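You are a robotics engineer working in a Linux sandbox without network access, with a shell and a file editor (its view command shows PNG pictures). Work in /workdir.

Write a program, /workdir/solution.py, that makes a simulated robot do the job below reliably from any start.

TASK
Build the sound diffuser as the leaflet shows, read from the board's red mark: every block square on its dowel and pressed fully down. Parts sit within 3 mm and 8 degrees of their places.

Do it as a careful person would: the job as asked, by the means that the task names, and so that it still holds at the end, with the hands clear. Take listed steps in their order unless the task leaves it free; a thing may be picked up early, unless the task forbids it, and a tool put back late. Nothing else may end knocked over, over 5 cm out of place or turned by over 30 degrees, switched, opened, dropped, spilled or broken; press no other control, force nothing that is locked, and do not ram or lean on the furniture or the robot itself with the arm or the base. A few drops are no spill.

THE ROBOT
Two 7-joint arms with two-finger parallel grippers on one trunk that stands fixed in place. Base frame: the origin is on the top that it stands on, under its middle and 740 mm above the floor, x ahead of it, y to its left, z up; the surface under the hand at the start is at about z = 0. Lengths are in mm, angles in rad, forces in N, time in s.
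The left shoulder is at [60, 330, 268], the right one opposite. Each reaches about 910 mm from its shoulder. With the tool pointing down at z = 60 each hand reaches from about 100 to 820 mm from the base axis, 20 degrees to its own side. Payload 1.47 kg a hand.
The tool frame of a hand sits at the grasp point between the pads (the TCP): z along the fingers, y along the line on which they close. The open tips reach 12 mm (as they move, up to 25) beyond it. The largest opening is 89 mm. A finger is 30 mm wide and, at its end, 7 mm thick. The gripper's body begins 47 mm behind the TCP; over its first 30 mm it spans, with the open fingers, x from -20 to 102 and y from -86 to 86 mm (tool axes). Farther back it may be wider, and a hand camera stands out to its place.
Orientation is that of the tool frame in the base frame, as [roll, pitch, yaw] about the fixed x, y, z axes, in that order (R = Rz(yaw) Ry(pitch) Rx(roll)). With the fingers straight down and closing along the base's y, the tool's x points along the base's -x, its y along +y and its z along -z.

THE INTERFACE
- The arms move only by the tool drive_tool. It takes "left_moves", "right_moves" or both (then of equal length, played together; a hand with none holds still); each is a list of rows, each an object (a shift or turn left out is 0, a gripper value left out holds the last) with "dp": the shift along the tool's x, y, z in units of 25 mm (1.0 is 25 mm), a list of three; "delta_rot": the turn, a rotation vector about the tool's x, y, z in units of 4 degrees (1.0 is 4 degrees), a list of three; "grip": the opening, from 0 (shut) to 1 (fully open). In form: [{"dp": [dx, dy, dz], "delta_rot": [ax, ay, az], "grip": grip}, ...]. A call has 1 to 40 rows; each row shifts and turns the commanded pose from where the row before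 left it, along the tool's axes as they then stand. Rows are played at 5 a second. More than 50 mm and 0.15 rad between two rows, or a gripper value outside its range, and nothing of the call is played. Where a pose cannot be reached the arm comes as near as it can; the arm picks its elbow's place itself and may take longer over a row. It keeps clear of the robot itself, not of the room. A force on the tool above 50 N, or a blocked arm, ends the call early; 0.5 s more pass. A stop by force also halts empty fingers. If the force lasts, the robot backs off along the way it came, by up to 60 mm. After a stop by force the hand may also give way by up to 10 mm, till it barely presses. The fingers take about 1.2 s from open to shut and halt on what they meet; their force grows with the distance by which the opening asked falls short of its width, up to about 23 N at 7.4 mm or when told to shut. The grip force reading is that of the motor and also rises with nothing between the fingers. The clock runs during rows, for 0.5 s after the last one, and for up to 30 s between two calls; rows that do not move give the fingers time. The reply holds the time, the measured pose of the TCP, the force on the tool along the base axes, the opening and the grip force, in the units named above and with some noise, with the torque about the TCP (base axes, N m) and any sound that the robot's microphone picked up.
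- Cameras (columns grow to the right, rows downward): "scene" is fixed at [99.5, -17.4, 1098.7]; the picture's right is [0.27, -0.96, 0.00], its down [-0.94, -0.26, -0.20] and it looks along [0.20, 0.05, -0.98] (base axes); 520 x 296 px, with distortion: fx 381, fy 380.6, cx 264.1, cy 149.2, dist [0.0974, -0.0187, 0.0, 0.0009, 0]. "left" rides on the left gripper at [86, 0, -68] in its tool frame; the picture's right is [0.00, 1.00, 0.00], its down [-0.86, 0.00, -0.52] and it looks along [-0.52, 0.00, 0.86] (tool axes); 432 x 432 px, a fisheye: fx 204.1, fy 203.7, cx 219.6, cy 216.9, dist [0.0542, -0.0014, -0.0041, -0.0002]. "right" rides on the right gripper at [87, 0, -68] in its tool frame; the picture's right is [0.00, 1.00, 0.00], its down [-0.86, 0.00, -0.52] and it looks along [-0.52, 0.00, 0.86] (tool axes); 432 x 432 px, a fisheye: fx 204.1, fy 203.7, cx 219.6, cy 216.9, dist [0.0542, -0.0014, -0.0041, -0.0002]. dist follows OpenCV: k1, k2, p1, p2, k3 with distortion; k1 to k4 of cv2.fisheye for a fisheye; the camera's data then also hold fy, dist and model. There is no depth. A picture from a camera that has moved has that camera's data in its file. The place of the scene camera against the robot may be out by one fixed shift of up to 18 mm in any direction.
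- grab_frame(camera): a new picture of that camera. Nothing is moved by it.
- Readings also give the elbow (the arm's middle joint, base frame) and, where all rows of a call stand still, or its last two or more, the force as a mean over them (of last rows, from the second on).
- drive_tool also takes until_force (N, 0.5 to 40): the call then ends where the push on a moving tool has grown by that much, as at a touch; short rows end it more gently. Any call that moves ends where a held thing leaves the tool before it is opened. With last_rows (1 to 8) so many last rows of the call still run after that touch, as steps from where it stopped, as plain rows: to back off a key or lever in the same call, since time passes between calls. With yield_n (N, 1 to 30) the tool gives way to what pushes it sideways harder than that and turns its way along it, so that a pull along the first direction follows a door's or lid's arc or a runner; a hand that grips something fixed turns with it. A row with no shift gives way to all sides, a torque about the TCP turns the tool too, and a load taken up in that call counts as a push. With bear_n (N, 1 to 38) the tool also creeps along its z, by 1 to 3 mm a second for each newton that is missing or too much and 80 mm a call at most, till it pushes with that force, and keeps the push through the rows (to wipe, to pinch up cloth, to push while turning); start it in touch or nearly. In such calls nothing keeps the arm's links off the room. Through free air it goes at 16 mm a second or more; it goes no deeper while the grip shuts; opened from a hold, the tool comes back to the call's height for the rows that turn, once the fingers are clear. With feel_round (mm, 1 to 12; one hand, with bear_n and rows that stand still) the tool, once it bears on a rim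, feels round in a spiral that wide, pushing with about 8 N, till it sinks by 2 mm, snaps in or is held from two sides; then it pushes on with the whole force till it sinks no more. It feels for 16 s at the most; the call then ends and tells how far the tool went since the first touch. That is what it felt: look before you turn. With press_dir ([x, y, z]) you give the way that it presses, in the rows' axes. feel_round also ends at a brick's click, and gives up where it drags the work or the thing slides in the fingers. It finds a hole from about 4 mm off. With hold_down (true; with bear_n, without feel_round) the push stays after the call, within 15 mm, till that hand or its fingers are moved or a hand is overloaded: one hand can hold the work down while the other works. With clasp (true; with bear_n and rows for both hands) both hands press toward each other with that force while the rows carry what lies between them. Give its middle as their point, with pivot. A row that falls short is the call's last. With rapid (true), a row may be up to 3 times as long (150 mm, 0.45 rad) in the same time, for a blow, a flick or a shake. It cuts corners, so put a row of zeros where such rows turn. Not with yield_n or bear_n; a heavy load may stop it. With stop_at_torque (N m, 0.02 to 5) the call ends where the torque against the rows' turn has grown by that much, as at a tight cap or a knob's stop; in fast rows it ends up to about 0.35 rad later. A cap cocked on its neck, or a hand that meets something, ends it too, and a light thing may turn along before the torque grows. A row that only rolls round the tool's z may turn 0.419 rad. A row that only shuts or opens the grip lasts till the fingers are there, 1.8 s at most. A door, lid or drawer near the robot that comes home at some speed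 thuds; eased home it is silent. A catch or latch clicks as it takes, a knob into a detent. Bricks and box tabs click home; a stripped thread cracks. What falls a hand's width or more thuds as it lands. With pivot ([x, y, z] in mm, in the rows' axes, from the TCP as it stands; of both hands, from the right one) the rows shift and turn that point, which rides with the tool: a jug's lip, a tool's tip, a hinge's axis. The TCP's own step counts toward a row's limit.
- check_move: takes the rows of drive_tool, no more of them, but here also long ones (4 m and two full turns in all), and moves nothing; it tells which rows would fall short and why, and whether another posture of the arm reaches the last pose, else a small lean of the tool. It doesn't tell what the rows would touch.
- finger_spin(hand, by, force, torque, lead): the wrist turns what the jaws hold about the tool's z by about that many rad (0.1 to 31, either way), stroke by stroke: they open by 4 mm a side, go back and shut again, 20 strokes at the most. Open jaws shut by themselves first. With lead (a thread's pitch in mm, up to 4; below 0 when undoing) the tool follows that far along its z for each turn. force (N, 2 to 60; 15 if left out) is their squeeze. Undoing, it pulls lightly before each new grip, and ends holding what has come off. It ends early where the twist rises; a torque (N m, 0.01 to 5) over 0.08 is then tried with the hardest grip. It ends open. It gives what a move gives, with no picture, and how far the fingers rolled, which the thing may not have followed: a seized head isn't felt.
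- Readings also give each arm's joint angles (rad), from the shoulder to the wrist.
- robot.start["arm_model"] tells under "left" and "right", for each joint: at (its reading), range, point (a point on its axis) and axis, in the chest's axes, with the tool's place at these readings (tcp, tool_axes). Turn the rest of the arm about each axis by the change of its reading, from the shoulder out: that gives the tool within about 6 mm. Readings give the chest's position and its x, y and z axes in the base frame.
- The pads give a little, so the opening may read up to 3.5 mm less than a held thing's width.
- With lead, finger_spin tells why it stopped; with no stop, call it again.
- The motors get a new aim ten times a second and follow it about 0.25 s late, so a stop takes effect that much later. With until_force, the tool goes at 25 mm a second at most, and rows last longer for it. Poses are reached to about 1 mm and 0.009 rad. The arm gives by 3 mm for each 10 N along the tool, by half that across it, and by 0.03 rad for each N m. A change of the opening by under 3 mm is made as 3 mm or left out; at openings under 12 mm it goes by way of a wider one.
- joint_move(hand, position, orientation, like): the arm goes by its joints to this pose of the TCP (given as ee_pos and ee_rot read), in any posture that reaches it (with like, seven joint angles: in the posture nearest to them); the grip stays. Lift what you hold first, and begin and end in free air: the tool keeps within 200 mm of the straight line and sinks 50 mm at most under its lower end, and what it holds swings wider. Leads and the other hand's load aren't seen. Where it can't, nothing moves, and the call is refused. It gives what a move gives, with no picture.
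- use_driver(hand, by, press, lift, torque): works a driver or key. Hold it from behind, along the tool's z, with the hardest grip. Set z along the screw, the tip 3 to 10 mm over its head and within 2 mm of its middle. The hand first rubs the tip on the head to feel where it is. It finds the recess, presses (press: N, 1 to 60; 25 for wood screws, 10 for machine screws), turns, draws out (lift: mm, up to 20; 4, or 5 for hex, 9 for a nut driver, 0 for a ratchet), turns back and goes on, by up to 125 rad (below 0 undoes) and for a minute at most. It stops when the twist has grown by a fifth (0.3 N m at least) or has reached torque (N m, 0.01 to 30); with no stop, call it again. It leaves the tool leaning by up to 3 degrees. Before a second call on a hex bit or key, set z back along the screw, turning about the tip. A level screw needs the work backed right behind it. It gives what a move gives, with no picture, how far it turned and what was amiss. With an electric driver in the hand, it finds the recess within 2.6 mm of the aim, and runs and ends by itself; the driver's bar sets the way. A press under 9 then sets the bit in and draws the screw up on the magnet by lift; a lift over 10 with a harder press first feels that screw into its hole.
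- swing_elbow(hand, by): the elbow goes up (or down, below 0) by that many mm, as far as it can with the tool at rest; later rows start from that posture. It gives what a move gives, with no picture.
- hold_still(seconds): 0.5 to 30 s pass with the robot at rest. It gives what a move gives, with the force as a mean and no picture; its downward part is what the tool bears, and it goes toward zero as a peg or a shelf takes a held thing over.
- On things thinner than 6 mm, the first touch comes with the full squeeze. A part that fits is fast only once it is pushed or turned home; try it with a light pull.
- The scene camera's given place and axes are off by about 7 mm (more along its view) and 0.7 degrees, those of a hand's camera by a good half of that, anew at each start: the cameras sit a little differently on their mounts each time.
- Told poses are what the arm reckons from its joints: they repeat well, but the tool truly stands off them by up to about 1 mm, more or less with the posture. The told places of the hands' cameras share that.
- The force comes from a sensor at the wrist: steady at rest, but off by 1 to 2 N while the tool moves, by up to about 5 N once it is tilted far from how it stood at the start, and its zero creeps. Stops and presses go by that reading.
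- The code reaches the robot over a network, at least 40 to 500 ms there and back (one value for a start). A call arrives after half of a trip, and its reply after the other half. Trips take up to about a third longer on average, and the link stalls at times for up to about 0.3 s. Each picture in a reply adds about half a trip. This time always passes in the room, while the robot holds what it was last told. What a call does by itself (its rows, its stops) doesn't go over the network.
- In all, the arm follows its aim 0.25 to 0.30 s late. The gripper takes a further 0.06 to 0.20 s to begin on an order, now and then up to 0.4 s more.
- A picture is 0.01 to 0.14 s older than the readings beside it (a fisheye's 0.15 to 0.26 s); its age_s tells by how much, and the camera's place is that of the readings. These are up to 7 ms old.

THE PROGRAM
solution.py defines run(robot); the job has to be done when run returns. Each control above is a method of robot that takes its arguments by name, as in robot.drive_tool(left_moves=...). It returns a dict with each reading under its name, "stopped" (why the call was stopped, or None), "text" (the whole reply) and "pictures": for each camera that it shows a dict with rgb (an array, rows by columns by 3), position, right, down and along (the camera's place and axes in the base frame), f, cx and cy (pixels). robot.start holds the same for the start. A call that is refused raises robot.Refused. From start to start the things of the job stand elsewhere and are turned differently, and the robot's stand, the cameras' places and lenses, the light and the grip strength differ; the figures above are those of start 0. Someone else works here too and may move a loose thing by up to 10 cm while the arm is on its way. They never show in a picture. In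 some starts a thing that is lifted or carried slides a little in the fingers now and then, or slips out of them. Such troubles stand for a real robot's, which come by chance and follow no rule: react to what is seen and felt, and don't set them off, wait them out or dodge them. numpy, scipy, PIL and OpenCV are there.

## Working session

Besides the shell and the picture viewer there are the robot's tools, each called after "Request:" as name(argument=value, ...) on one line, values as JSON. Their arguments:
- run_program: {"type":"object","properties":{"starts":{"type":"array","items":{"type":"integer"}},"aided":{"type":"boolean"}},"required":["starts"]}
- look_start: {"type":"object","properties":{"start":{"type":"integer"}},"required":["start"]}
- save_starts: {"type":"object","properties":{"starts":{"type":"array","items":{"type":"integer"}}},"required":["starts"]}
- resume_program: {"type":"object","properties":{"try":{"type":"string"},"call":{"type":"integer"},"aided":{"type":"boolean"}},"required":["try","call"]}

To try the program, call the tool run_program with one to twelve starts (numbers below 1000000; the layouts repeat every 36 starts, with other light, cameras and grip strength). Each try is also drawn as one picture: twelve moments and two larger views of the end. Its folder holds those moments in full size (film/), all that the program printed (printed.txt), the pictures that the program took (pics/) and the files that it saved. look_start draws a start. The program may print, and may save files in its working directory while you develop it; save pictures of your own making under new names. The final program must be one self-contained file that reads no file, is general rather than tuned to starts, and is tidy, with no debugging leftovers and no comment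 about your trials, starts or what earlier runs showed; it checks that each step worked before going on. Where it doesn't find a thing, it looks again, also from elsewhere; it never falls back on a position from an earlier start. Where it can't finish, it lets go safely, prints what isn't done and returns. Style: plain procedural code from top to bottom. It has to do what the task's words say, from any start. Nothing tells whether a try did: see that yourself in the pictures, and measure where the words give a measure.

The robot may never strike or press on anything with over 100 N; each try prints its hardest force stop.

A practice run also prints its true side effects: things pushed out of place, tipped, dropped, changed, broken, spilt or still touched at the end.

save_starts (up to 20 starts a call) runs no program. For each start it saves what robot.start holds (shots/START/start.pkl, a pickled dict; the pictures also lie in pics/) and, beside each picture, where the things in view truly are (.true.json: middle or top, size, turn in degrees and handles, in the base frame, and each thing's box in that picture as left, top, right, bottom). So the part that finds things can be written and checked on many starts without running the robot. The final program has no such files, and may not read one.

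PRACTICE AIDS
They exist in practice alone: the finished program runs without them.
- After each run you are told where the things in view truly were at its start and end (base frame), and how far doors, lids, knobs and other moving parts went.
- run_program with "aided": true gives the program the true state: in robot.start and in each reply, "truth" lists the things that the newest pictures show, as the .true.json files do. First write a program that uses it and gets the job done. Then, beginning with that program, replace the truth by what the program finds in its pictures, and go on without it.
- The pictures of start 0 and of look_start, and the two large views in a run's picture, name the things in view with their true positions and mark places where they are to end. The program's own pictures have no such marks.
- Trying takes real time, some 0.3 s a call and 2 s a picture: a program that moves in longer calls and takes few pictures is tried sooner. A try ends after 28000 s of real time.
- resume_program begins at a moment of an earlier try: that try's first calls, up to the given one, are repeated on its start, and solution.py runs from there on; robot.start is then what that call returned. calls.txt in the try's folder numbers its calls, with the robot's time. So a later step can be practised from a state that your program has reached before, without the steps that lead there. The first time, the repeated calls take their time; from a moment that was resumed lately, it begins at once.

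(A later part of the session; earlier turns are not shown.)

View /workdir/v/a.png

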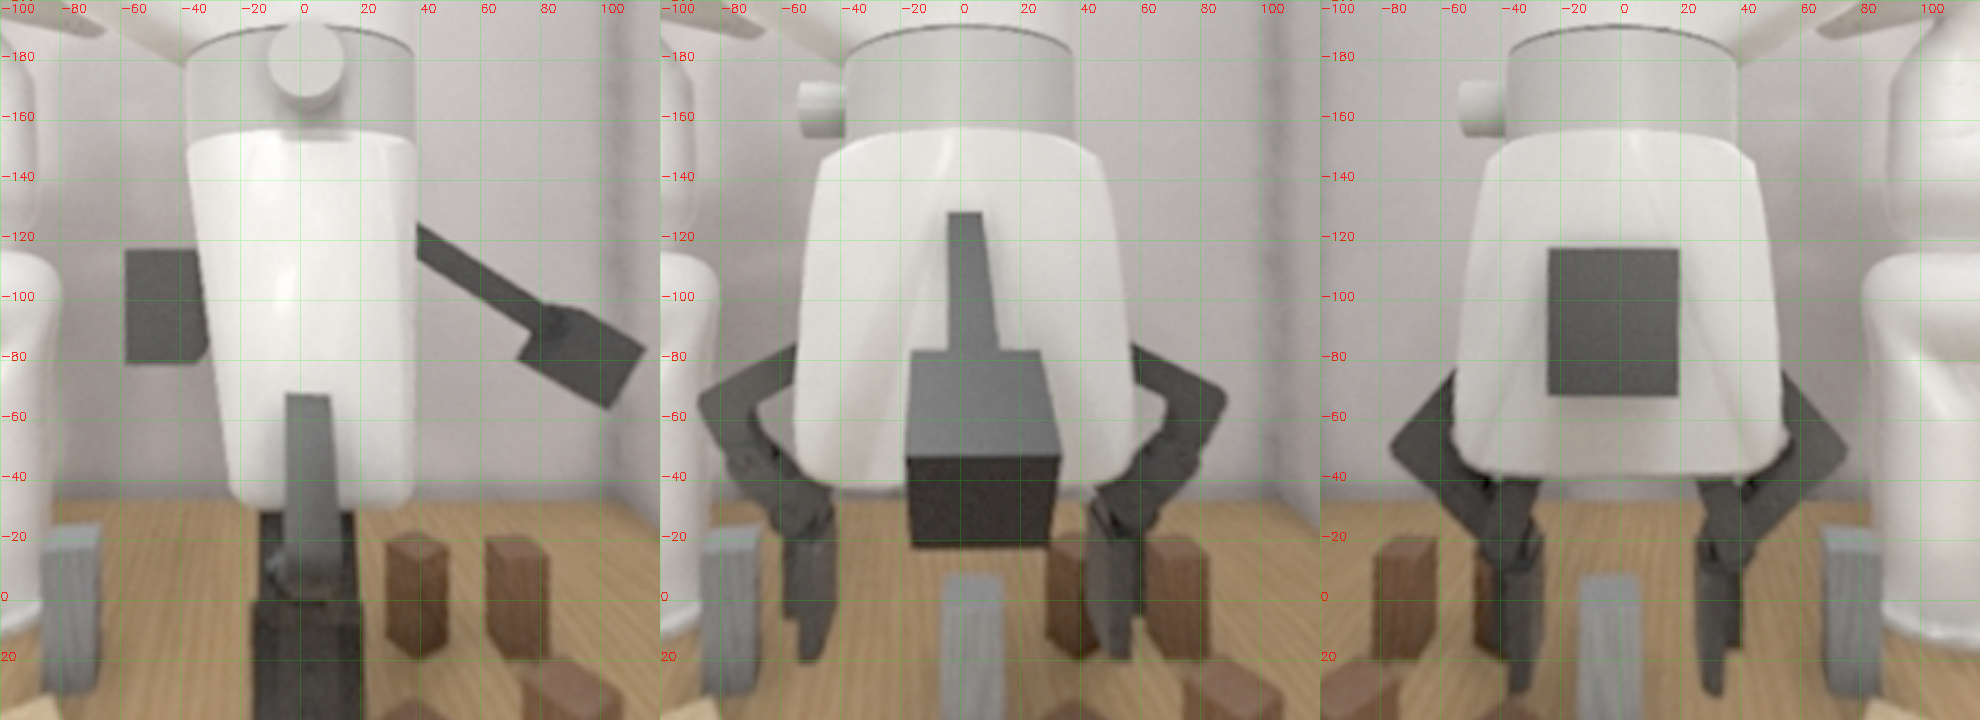

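View /workdir/v/b.png

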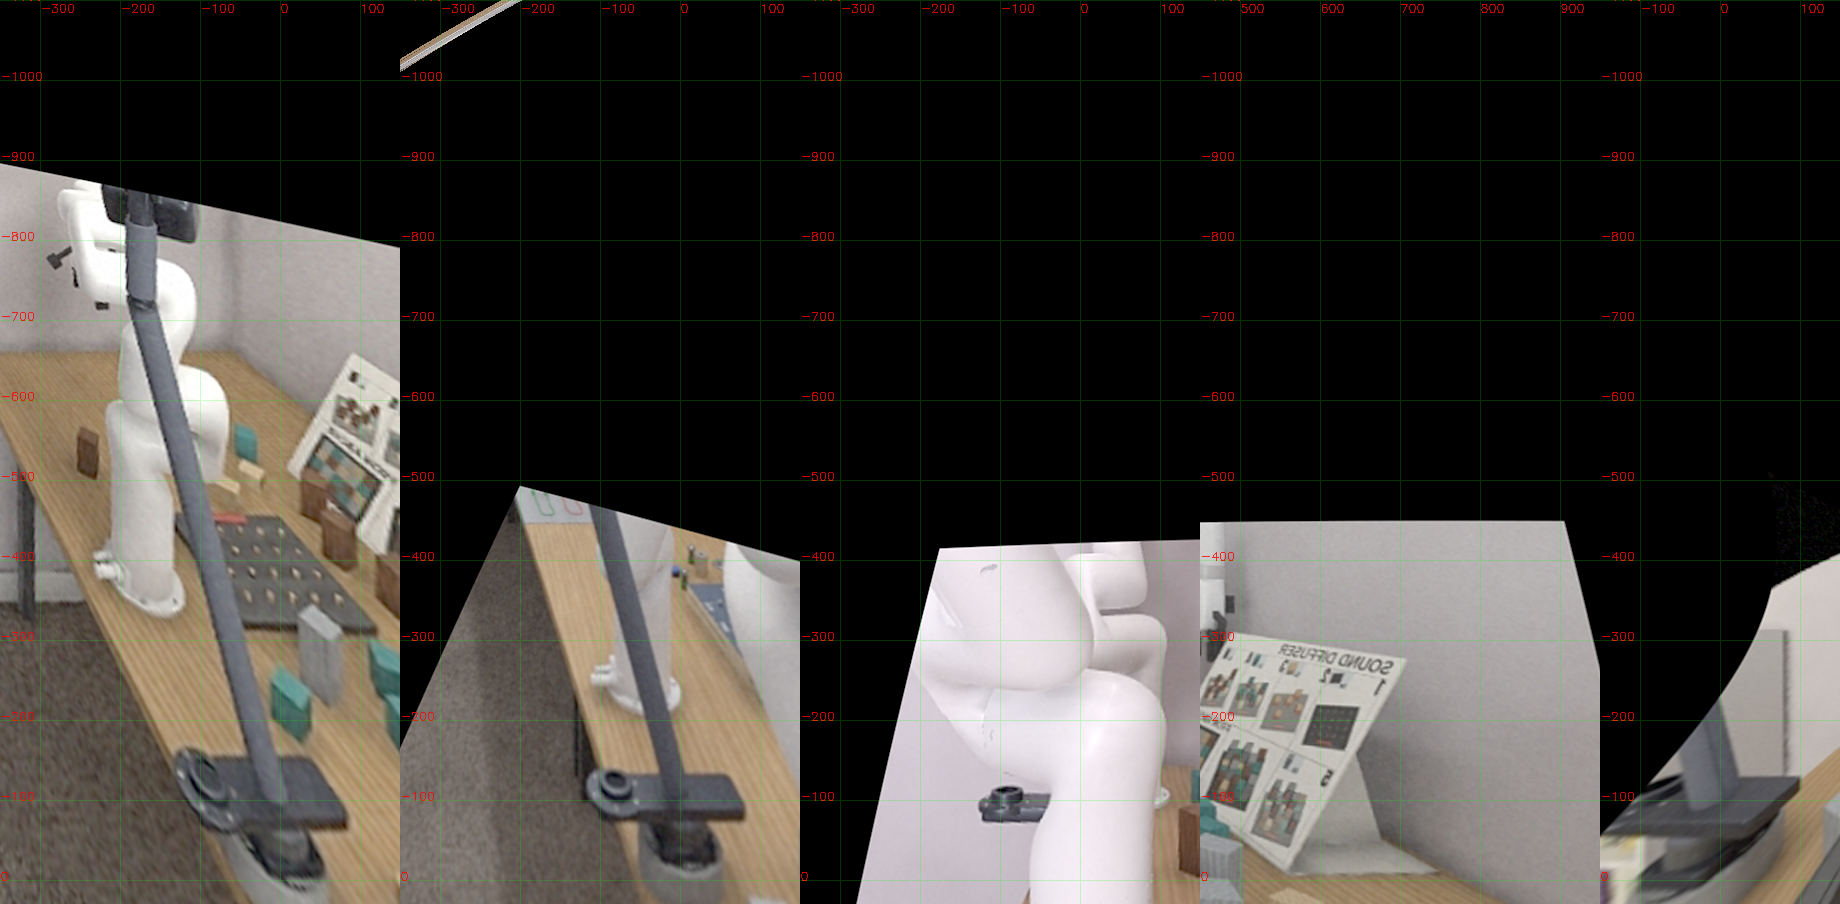

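```bash
cd /workdir; ls; ls dev runs; cat dev/base.py; cat dev/exp_head.py
```

```text
dev
pics
runs
shots
solution.py
start0
v
dev:
ba0.py
ba1.pkl
ba1.py
ba2.py
base.py
exp_head.py
kin0.py
kin1.py
m.py
meas.py
mont.py

runs:
003_start0
004_start0
005_start0
006_start0
007_start0
import numpy as np, cv2, pickle, json
from scipy.spatial.transform import Rotation as Rot
from scipy.optimize import least_squares
def frame(p=(0,0,0),R=None):
    T=np.eye(4); T[:3,3]=p
    if R is not None: T[:3,:3]=R
    return T
def twist(v): return frame(v[:3],Rot.from_rotvec(v[3:]).as_matrix())
def flat(x,y,z,yaw): return twist(np.array([x,y,z,0,0,yaw]))
def put(T,P): return np.asarray(P,float)@T[:3,:3].T+T[:3,3]
inv=np.linalg.inv
def tool(r,h): return frame(r[h+'_ee_pos'],Rot.from_euler('xyz',r[h+'_ee_rot']).as_matrix())
def camT(p):
    R=np.column_stack([p['right'],p['down'],p['along']]); u,_,v=np.linalg.svd(R)
    return frame(p['position'],u@v)
def proj(p,X):
    X=np.asarray(X,float)
    if p['model']=='fisheye':
        r=np.hypot(X[...,0],X[...,1])+1e-9; t=np.arctan2(r,X[...,2]); k=p['dist']
        s=t*(1+t*t*(k[0]+t*t*(k[1]+t*t*(k[2]+t*t*k[3]))))/r
        return np.stack([p['cx']+p['f']*s*X[...,0],p['cy']+p['fy']*s*X[...,1]],-1)
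    K=np.array([[p['f'],0,p['cx']],[0,p['fy'],p['cy']],[0,0,1]])
    return cv2.projectPoints(X.reshape(-1,3),np.zeros(3),np.zeros(3),K,np.array(p['dist'],float))[0].reshape(X.shape[:-1]+(2,))
def rays(p,uv):
    uv=np.asarray(uv,float)
    if p['model']!='fisheye':
        K=np.array([[p['f'],0,p['cx']],[0,p['fy'],p['cy']],[0,0,1]])
        x=cv2.undistortPoints(uv.reshape(-1,1,2),K,np.array(p['dist'],float)).reshape(uv.shape)
        d=np.concatenate([x,np.ones(x.shape[:-1]+(1,))],-1); return d/np.linalg.norm(d,axis=-1,keepdims=True)
    x=(uv[...,0]-p['cx'])/p['f']; y=(uv[...,1]-p['cy'])/p['fy']; r=np.hypot(x,y)+1e-9; t=r.copy(); k=p['dist']
    for _ in range(8): t=r/(1+t*t*(k[0]+t*t*(k[1]+t*t*(k[2]+t*t*k[3]))))
    return np.stack([np.sin(t)*x/r,np.sin(t)*y/r,np.cos(t)],-1)
def truth(s):
    T={}
    for c in ['scene','left','right']:
        for t in json.load(open(f'/workdir/shots/{s%36}/pics/000_{c}.true.json'))['things']:
            T[(t['name'],tuple(t['centre']))]=t
    return list(T.values())
def start(s): return pickle.load(open(f'/workdir/shots/{s}/start.pkl','rb'))
import numpy as np, time, pickle
from scipy.spatial.transform import Rotation as Rot
np.set_printoptions(precision=2,suppress=True,linewidth=200)
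inv=np.linalg.inv
def frame(p=(0,0,0),R=None):
    T=np.eye(4); T[:3,3]=p
    if R is not None: T[:3,:3]=R
    return T
def tool(r,h): return frame(r[h+'_ee_pos'],Rot.from_euler('xyz',r[h+'_ee_rot']).as_matrix())
PT=np.array([[0,0,0],[0,0,0],[0,0,293],[52.5,0,293],[-25,0,635.5],[-25,0,635.5],[-101,0,732.5]])
AX=np.array([[0,0,1],[0,1,0]]*3+[[0,0,1]],float)
TCP=frame([-101,0,882.3],np.diag([-1.,-1,1]))
def links(h,q):
    s=-1 if h=='left' else 1
    T=frame([60,-330*s,268]); out=[T]
    for i in range(7):
        R=Rot.from_rotvec(AX[i]*q[i]*(s if i%2==0 else 1)).as_matrix()
        T=T@frame(PT[i]-R@PT[i],R); out.append(T)
    return out+[T@TCP]
def down(p,yaw,tilt=0):
    "yaw: direction of tool x (camera side), degrees"
    return frame(p,Rot.from_euler('z',yaw,degrees=True).as_matrix()@np.diag([1.,-1,-1])@Rot.from_euler('y',tilt,degrees=True).as_matrix())
def ik(h,T,q5=0):
    s=-1 if h=='left' else 1
    az=np.arctan2(T[1,3]+330*s,T[0,3]-60); yaw=np.arctan2(T[1,0],T[0,0])
    q=np.array([s*az,0,0,2,q5,1.14*np.cos(q5),(s*(az-yaw)-q5+np.pi)%(2*np.pi)-np.pi])
    for it in range(50):
        L=links(h,q); e=np.r_[(T[:3,3]-L[-1][:3,3])/300,Rot.from_matrix(T[:3,:3]@L[-1][:3,:3].T).as_rotvec()]
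        J=[]
        for i in range(7):
            a=L[i][:3,:3]@AX[i]*(s if i%2==0 else 1); p=L[i][:3,:3]@PT[i]+L[i][:3,3]
            J.append(np.r_[np.cross(a,L[-1][:3,3]-p)/300,a]*(i!=(2 if q5==0 else 4)))
        J=np.array(J).T; dq=J.T@np.linalg.solve(J@J.T+1e-4*np.eye(6),e); q+=dq*min(1,.4/abs(dq).max())
        if abs(e).max()<1e-5: break
    return q
def rows(A,B,step=40,astep=0.12):
    p0,R0,p1,R1=A[:3,3],A[:3,:3],B[:3,3],B[:3,:3]
    rv=Rot.from_matrix(R0.T@R1).as_rotvec()
    n=int(max(1,np.ceil(np.linalg.norm(p1-p0)/step),np.ceil(np.linalg.norm(rv)/astep)))
    out=[]
    for i in range(n):
        R=R0@Rot.from_rotvec(rv*i/n).as_matrix()
        out.append({'dp':(R.T@(p1-p0)/n/25).tolist(),'delta_rot':(rv/n/np.radians(4)).tolist()})
    return out
S={}; log=[]
def rep(tag,h,r,T=None):
    dt=r['clock']-S['r']['clock']; S['r']=r; A=tool(r,h)
    e='' if T is None else f"err {A[:3,3]-T[:3,3]} {np.degrees(Rot.from_matrix(A[:3,:3]@T[:3,:3].T).as_rotvec())}"
    extra=[l for l in r['text'].split('\n') if not l.startswith(('left','right','chest','clock'))]
    print(tag,h,A[:3,3],e,'F',r[h+'_contact_force'],r[h+'_wrist_torque'],'op',r[h+'_opening'],r[h+'_finger_force'],'dt %.1f real %.1f'%(dt,time.time()-S['t']),r['stopped'],extra); S['t']=time.time()
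    return r
def go(h,T,step=40,rest=0,**kw):
    r=rep('go',h,S['robot'].drive_tool(**{h+'_moves':rows(S[h],T,step)+[{'dp':[0,0,0]}]*rest},**kw),T)
    S[h]=tool(r,h) if r['stopped'] else T
    return r
def rel(h,d,step=40,rest=0,**kw): return go(h,frame(d)@S[h],step,rest,**kw)
def jm(h,T,q5=0):
    q=ik(h,T,q5)
    try: r=S['robot'].joint_move(hand=h,position=T[:3,3].tolist(),orientation=Rot.from_matrix(T[:3,:3]).as_euler('xyz').tolist(),like=q.tolist())
    except S['robot'].Refused as e:
        print('REFUSED',T[:3,3],q,e); return None
    S[h]=T; rep('jm',h,r,T); print('    q',q,np.array(r[h+'_joint angles'])-q); return r
def grip(h,g): return rep('grip',h,S['robot'].drive_tool(**{h+'_moves':[{'grip':g}]}))
def still(h,t=.5): return rep('still',h,S['robot'].hold_still(seconds=t))
def grab(c,tag=''):
    r=S['robot'].grab_frame(camera=c); log.append((c,r,S['r'],tag)); S['t']=time.time(); return r
def begin(robot): S.update(robot=robot,r=robot.start,t=time.time())
```

```bash
cd /workdir; cat dev/m.py; cat dev/ba2.py; cat shots/0/*scene*.true.json 2>/dev/null | head -c 3000; ls shots/0 shots/0/pics
```

```text
import cv2,numpy as np,sys,os
# usage: m.py out cols scale files...
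out,cols,s=sys.argv[1],int(sys.argv[2]),float(sys.argv[3])
ims=[]
for f in sys.argv[4:]:
    im=cv2.resize(cv2.imread(f),None,fx=s,fy=s,interpolation=cv2.INTER_CUBIC if s>1 else cv2.INTER_AREA)
    cv2.putText(im,os.path.basename(f)[:-4],(3,14),0,0.5,(0,255,255),1); ims.append(im)
H=max(i.shape[0] for i in ims);W=max(i.shape[1] for i in ims)
ims=[cv2.copyMakeBorder(i,0,H-i.shape[0],0,W-i.shape[1],0) for i in ims]
while len(ims)%cols: ims.append(ims[0]*0)
cv2.imwrite(out,np.vstack([np.hstack(ims[i:i+cols]) for i in range(0,len(ims),cols)]))
exec(open('ba1.py').read().split("g=np.array")[0])
V,Cs=pickle.load(open('ba1.pkl','rb'))
g=np.array([219.4,189.6,21.4,38,5,3.83,70.9,-91.7,-79.6])
eyes=[inv(C)[:3,3] for C in Cs]
M=[find(p,C,*model(g,e),1.5) for (p,T),C,e in zip(V,Cs,eyes)]
NOM=frame([86,0,-68],Rot.from_euler('xyz',[-31.16,0,90],degrees=True).as_matrix())
far=np.r_[np.ones(156),np.tile([1,1,1,1,0,0,0,1,1,1],20)]>0
for name,free in (('fixed',0),('intr',1)):
  def res(x,full=False):
    o=[]
    for k,((p,T),e,(q,n,ok)) in enumerate(zip(V,eyes,M)):
        p=dict(p); p['f']=p['f']+x[18]; p['fy']=p['fy']+x[19]; p['cx']+=x[20]; p['cy']+=x[21]; p['dist']=p['dist']+[x[22],0,0,0]
        C=inv(T@twist(x[23+6*k:29+6*k])@NOM@twist(x[9:15]))@flat(x[15],x[16],0,x[17])
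        o.append(((proj(p,put(C,model(x[:9],e)[0]))-q)*n).sum(1)[ok&far])
    if full: return np.concatenate(o)
    return np.concatenate(o+[x[18:23]*(0.01 if free else 1000),x[23:]*np.tile([.7,.7,.7,200,200,200],len(V))])
  x=np.r_[g,np.zeros(6),331,82,np.radians(-84),np.zeros(5+6*len(V))]
  x=least_squares(res,x,x_scale='jac',max_nfev=6).x
  s=least_squares(res,x,loss='soft_l1',f_scale=.3,x_scale='jac',max_nfev=8); x=s.x
  print(name,x[:9],'mount',x[9:15]*[1,1,1,57.3,57.3,57.3],'B',x[15:18]*[1,1,57.3],'intr',x[18:22],x[22],'res',np.median(abs(res(x,True))),s.cost)
  print((x[23:].reshape(-1,6)*[1,1,1,57.3,57.3,57.3]).std(0))
  print((NOM@twist(x[9:15]))[:3,3])
shots/0:
pics
start.pkl

shots/0/pics:
000_left.json
000_left.png
000_left.true.json
000_right.json
000_right.png
000_right.true.json
000_scene.json
000_scene.png
000_scene.true.json
```

```bash
cd /workdir; cat dev/ba1.py; cat shots/0/pics/000_scene.true.json | head -c 2500; python3 dev/m.py v/a.png 3 1.4 start0/pics/000_scene.png start0/pics/000_left.png start0/pics/000_right.png
```

```text
from base import *
from scipy.ndimage import map_coordinates
np.set_printoptions(precision=2,suppress=True,linewidth=170)
log=pickle.load(open('/workdir/runs/004_start0/log.pkl','rb'))
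V=[(r['pictures'][c],tool(s,c)) for c,r,s in log if c=='left'][1:16:2]
log=pickle.load(open('/workdir/runs/005_start0/log.pkl','rb'))
V+=[(r['pictures'][c],tool(s,c)) for c,r,s,t in log if t=='cal2']
del V[5]
def model(g,eye):
    W,H,zt,pitch,oy,rad,mw,my0,my1=g
    P=[];N=[]
    t=np.linspace(-.95,.95,30)
    for s in (-1,1):
        P+= [[s*W/2,u*H/2,zt if s*eye[0]<110 else 0] for u in t]; N+=[[s,0,0]]*30
        P+= [[u*W/2,s*H/2,zt if s*eye[1]<95 else 0] for u in t]; N+=[[0,s,0]]*30
    P+=[[u*mw/2,my0,zt] for u in t[::2]]+[[u*mw/2,my1,zt] for u in t[::2]]; N+=[[0,1,0]]*15+[[0,-1,0]]*15
    for s in (-1,1): P+=[[s*mw/2,(my0+my1)/2+u,zt] for u in (-3,0,3)]; N+=[[-s,0,0]]*3
    for i in range(5):
        for j in range(4):
            c=np.array([(i-2)*pitch,(j-1.5)*pitch+oy,32])
            a0=np.arctan2((j-1.5)*38+5-eye[1],(i-2)*38-eye[0])
            for a in a0+np.linspace(0,2*np.pi,10,endpoint=False):
                n=np.array([np.cos(a),np.sin(a),0]); P.append(c+rad*n); N.append(-n)
    return np.array(P),np.array(N,float)
def find(p,C,P,N,R):
    uv=proj(p,put(C,P)); D=np.cross(N,[0,0,1]); t=proj(p,put(C,P+.1*D))-uv; n=t[:,::-1]*[1,-1]; n/=np.linalg.norm(n,axis=1)[:,None]
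    n*=np.sign(((proj(p,put(C,P+.1*N))-uv)*n).sum(1))[:,None]
    s=np.arange(-R,R+.01,.1); im=cv2.GaussianBlur(p['rgb'][...,0].astype(float),(0,0),.6)
    f=lambda o: map_coordinates(im,(uv[:,None]+n[:,None]*(s+o)[:,None])[...,::-1].transpose(2,0,1),order=3)
    g=f(.5)-f(-.5); k=g.argmax(1); ok=(g.max(1)>8)&(k>0)&(k<len(s)-1)&(uv[:,1]<255)&(np.hypot(uv[:,0]-219,uv[:,1]-217)<225)&(P[:,2]>1)
    return uv+n*s[k][:,None],n,ok
g=np.array([220,190,20,38,5,4,72,-93,-81.])
B=flat(331,82,0,np.radians(-84))
Cs=[inv(camT(p))@B for p,T in V]
for k,(p,T) in enumerate(V):
    for R in (14,8,4,3,2):
        P,N=model(g,inv(Cs[k])[:3,3])
        if R>5: P,N=P[:120],N[:120]
        q,n,ok=find(p,Cs[k],P,N,R)
        x=least_squares(lambda x:np.r_[((proj(p,put(Cs[k]@twist(x),P))-q)*n).sum(1)[ok],x[3:]*100],np.zeros(6),loss='cauchy',f_scale=R/4,x_scale=[1,1,1,.01,.01,.01]).x
        Cs[k]=Cs[k]@twist(x)
for it in range(3):
    eyes=[inv(C)[:3,3] for C in Cs]
    M=[find(p,C,*model(g,e),1.5) for (p,T),C,e in zip(V,Cs,eyes)]
    def res(x):
        return np.concatenate([((proj(p,put(C@twist(x[9+6*k:15+6*k]),model(x[:9],e)[0]))-q)*n).sum(1)[ok] for k,((p,T),C,e,(q,n,ok)) in enumerate(zip(V,Cs,eyes,M))]+[[100*(x[3]-38)]])
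    s=least_squares(res,np.r_[g,np.zeros(6*len(V))],loss='soft_l1',f_scale=.3,x_scale='jac',max_nfev=8); x=s.x
    g=x[:9]; Cs=[C@twist(x[9+6*k:15+6*k]) for k,C in enumerate(Cs)]
    print(g,np.median(abs(s.fun)),len(s.fun))
pickle.dump((V,Cs),open('ba1.pkl','wb'))
NOM=frame([86,0,-68],Rot.from_euler('xyz',[-31.16,0,90],degrees=True).as_matrix())
for name,f in (('cam',lambda p,T:camT(p)),('tool',lambda p,T:T@NOM)):
    def res(x):
        o=[]
        for (p,T),C in zip(V,Cs):
            C=C.copy(); C[:3,3]*=1+x[12]
            E=inv(B@twist(x[6:12]))@f(p,T)@twist(x[:6])@C
            o.append(np.r_[E[:3,3],Rot.from_matrix(E[:3,:3]).as_rotvec()*57.3])
        return np.array(o)
    s=least_squares(lambda x:res(x).ravel(),np.zeros(13)); print(name,s.x*([1,1,1,57.3,57.3,57.3]*2+[100])); print(res(s.x))
{"time_s": 0.0, "things": [{"name": "dowel board", "centre": [331.0, 82.0, 16.0], "size": [220.0, 190.0, 32.0], "yaw": -84.0, "tilt": 0, "foot_top_z": [0.0, 32.0], "box": [213, 95, 300, 171]}, {"name": "beige block", "centre": [439.0, 353.0, 15.0], "size": [37.0, 37.0, 30.0], "yaw": 44.0, "tilt": 0, "foot_top_z": [0.0, 30.0], "box": [168, 69, 184, 85]}, {"name": "beige block", "centre": [494.0, 15.0, 15.0], "size": [37.0, 37.0, 30.0], "yaw": 16.0, "tilt": 0, "foot_top_z": [0.0, 30.0], "box": [287, 79, 300, 94]}, {"name": "beige block", "centre": [169.0, 303.0, 15.0], "size": [37.0, 37.0, 30.0], "yaw": -36.0, "tilt": 0, "foot_top_z": [0.0, 30.0], "box": [156, 156, 177, 176]}, {"name": "beige block", "centre": [288.0, -99.0, 15.0], "size": [37.0, 37.0, 30.0], "yaw": -153.0, "tilt": 0, "foot_top_z": [0.0, 30.0], "box": [306, 155, 323, 171]}, {"name": "beige block", "centre": [167.0, -156.0, 15.0], "size": [37.0, 37.0, 30.0], "yaw": 56.0, "tilt": 0, "foot_top_z": [0.0, 30.0], "box":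 [314, 201, 335, 220]}, {"name": "teal block", "centre": [89.0, 97.0, 28.0], "size": [37.0, 37.0, 55.0], "yaw": 2.0, "tilt": 0, "foot_top_z": [0.0, 55.0], "box": [219, 205, 237, 222]}, {"name": "teal block", "centre": [345.0, -238.0, 28.0], "size": [37.0, 37.0, 55.0], "yaw": -167.0, "tilt": 0, "foot_top_z": [0.0, 55.0], "box": [360, 148, 378, 164]}, {"name": "teal block", "centre": [299.0, 453.0, 28.0], "size": [37.0, 37.0, 55.0], "yaw": 77.0, "tilt": 0, "foot_top_z": [0.0, 55.0], "box": [117, 98, 141, 120]}, {"name": "teal block", "centre": [316.0, 380.0, 28.0], "size": [37.0, 37.0, 55.0], "yaw": 79.0, "tilt": 0, "foot_top_z": [0.0, 55.0], "box": [144, 99, 167, 121]}, {"name": "teal block", "centre": [469.0, 250.0, 28.0], "size": [37.0, 37.0, 55.0], "yaw": -61.0, "tilt": 0, "foot_top_z": [0.0, 55.0]}, {"name": "brown block", "centre": [508.0, -273.0, 40.0], "size": [37.0, 37.0, 80.0], "yaw": -7.0, "tilt": 0, "foot_top_z": [0.0, 80.0], "box": [382, 90, 408, 116]}, {"name": "brown block", "centre": [389.0, -91.0, 40.0], "size": [37.0, 37.0, 80.0], "yaw": 141.0, "tilt": 0, "foot_top_z": [0.0, 80.0], "box": [311, 115, 333, 139]}, {"name": "brown block", "centre": [358.0, 254.0, 40.0], "size": [37.0, 37.0, 80.0], "yaw": 16.0, "tilt": 0, "foot_top_z": [0.0, 80.0], "box": [192, 95, 209, 116]}, {"name": "brown block", "centre": [429.0, -276.0, 40.0], "size": [37.0, 37.0, 80.0], "yaw": 54.0, "tilt": 0, "foot_top_z": [0.0, 80.0], "box": [377, 117, 404, 142]}, {"name": "brown block", "centre"
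```

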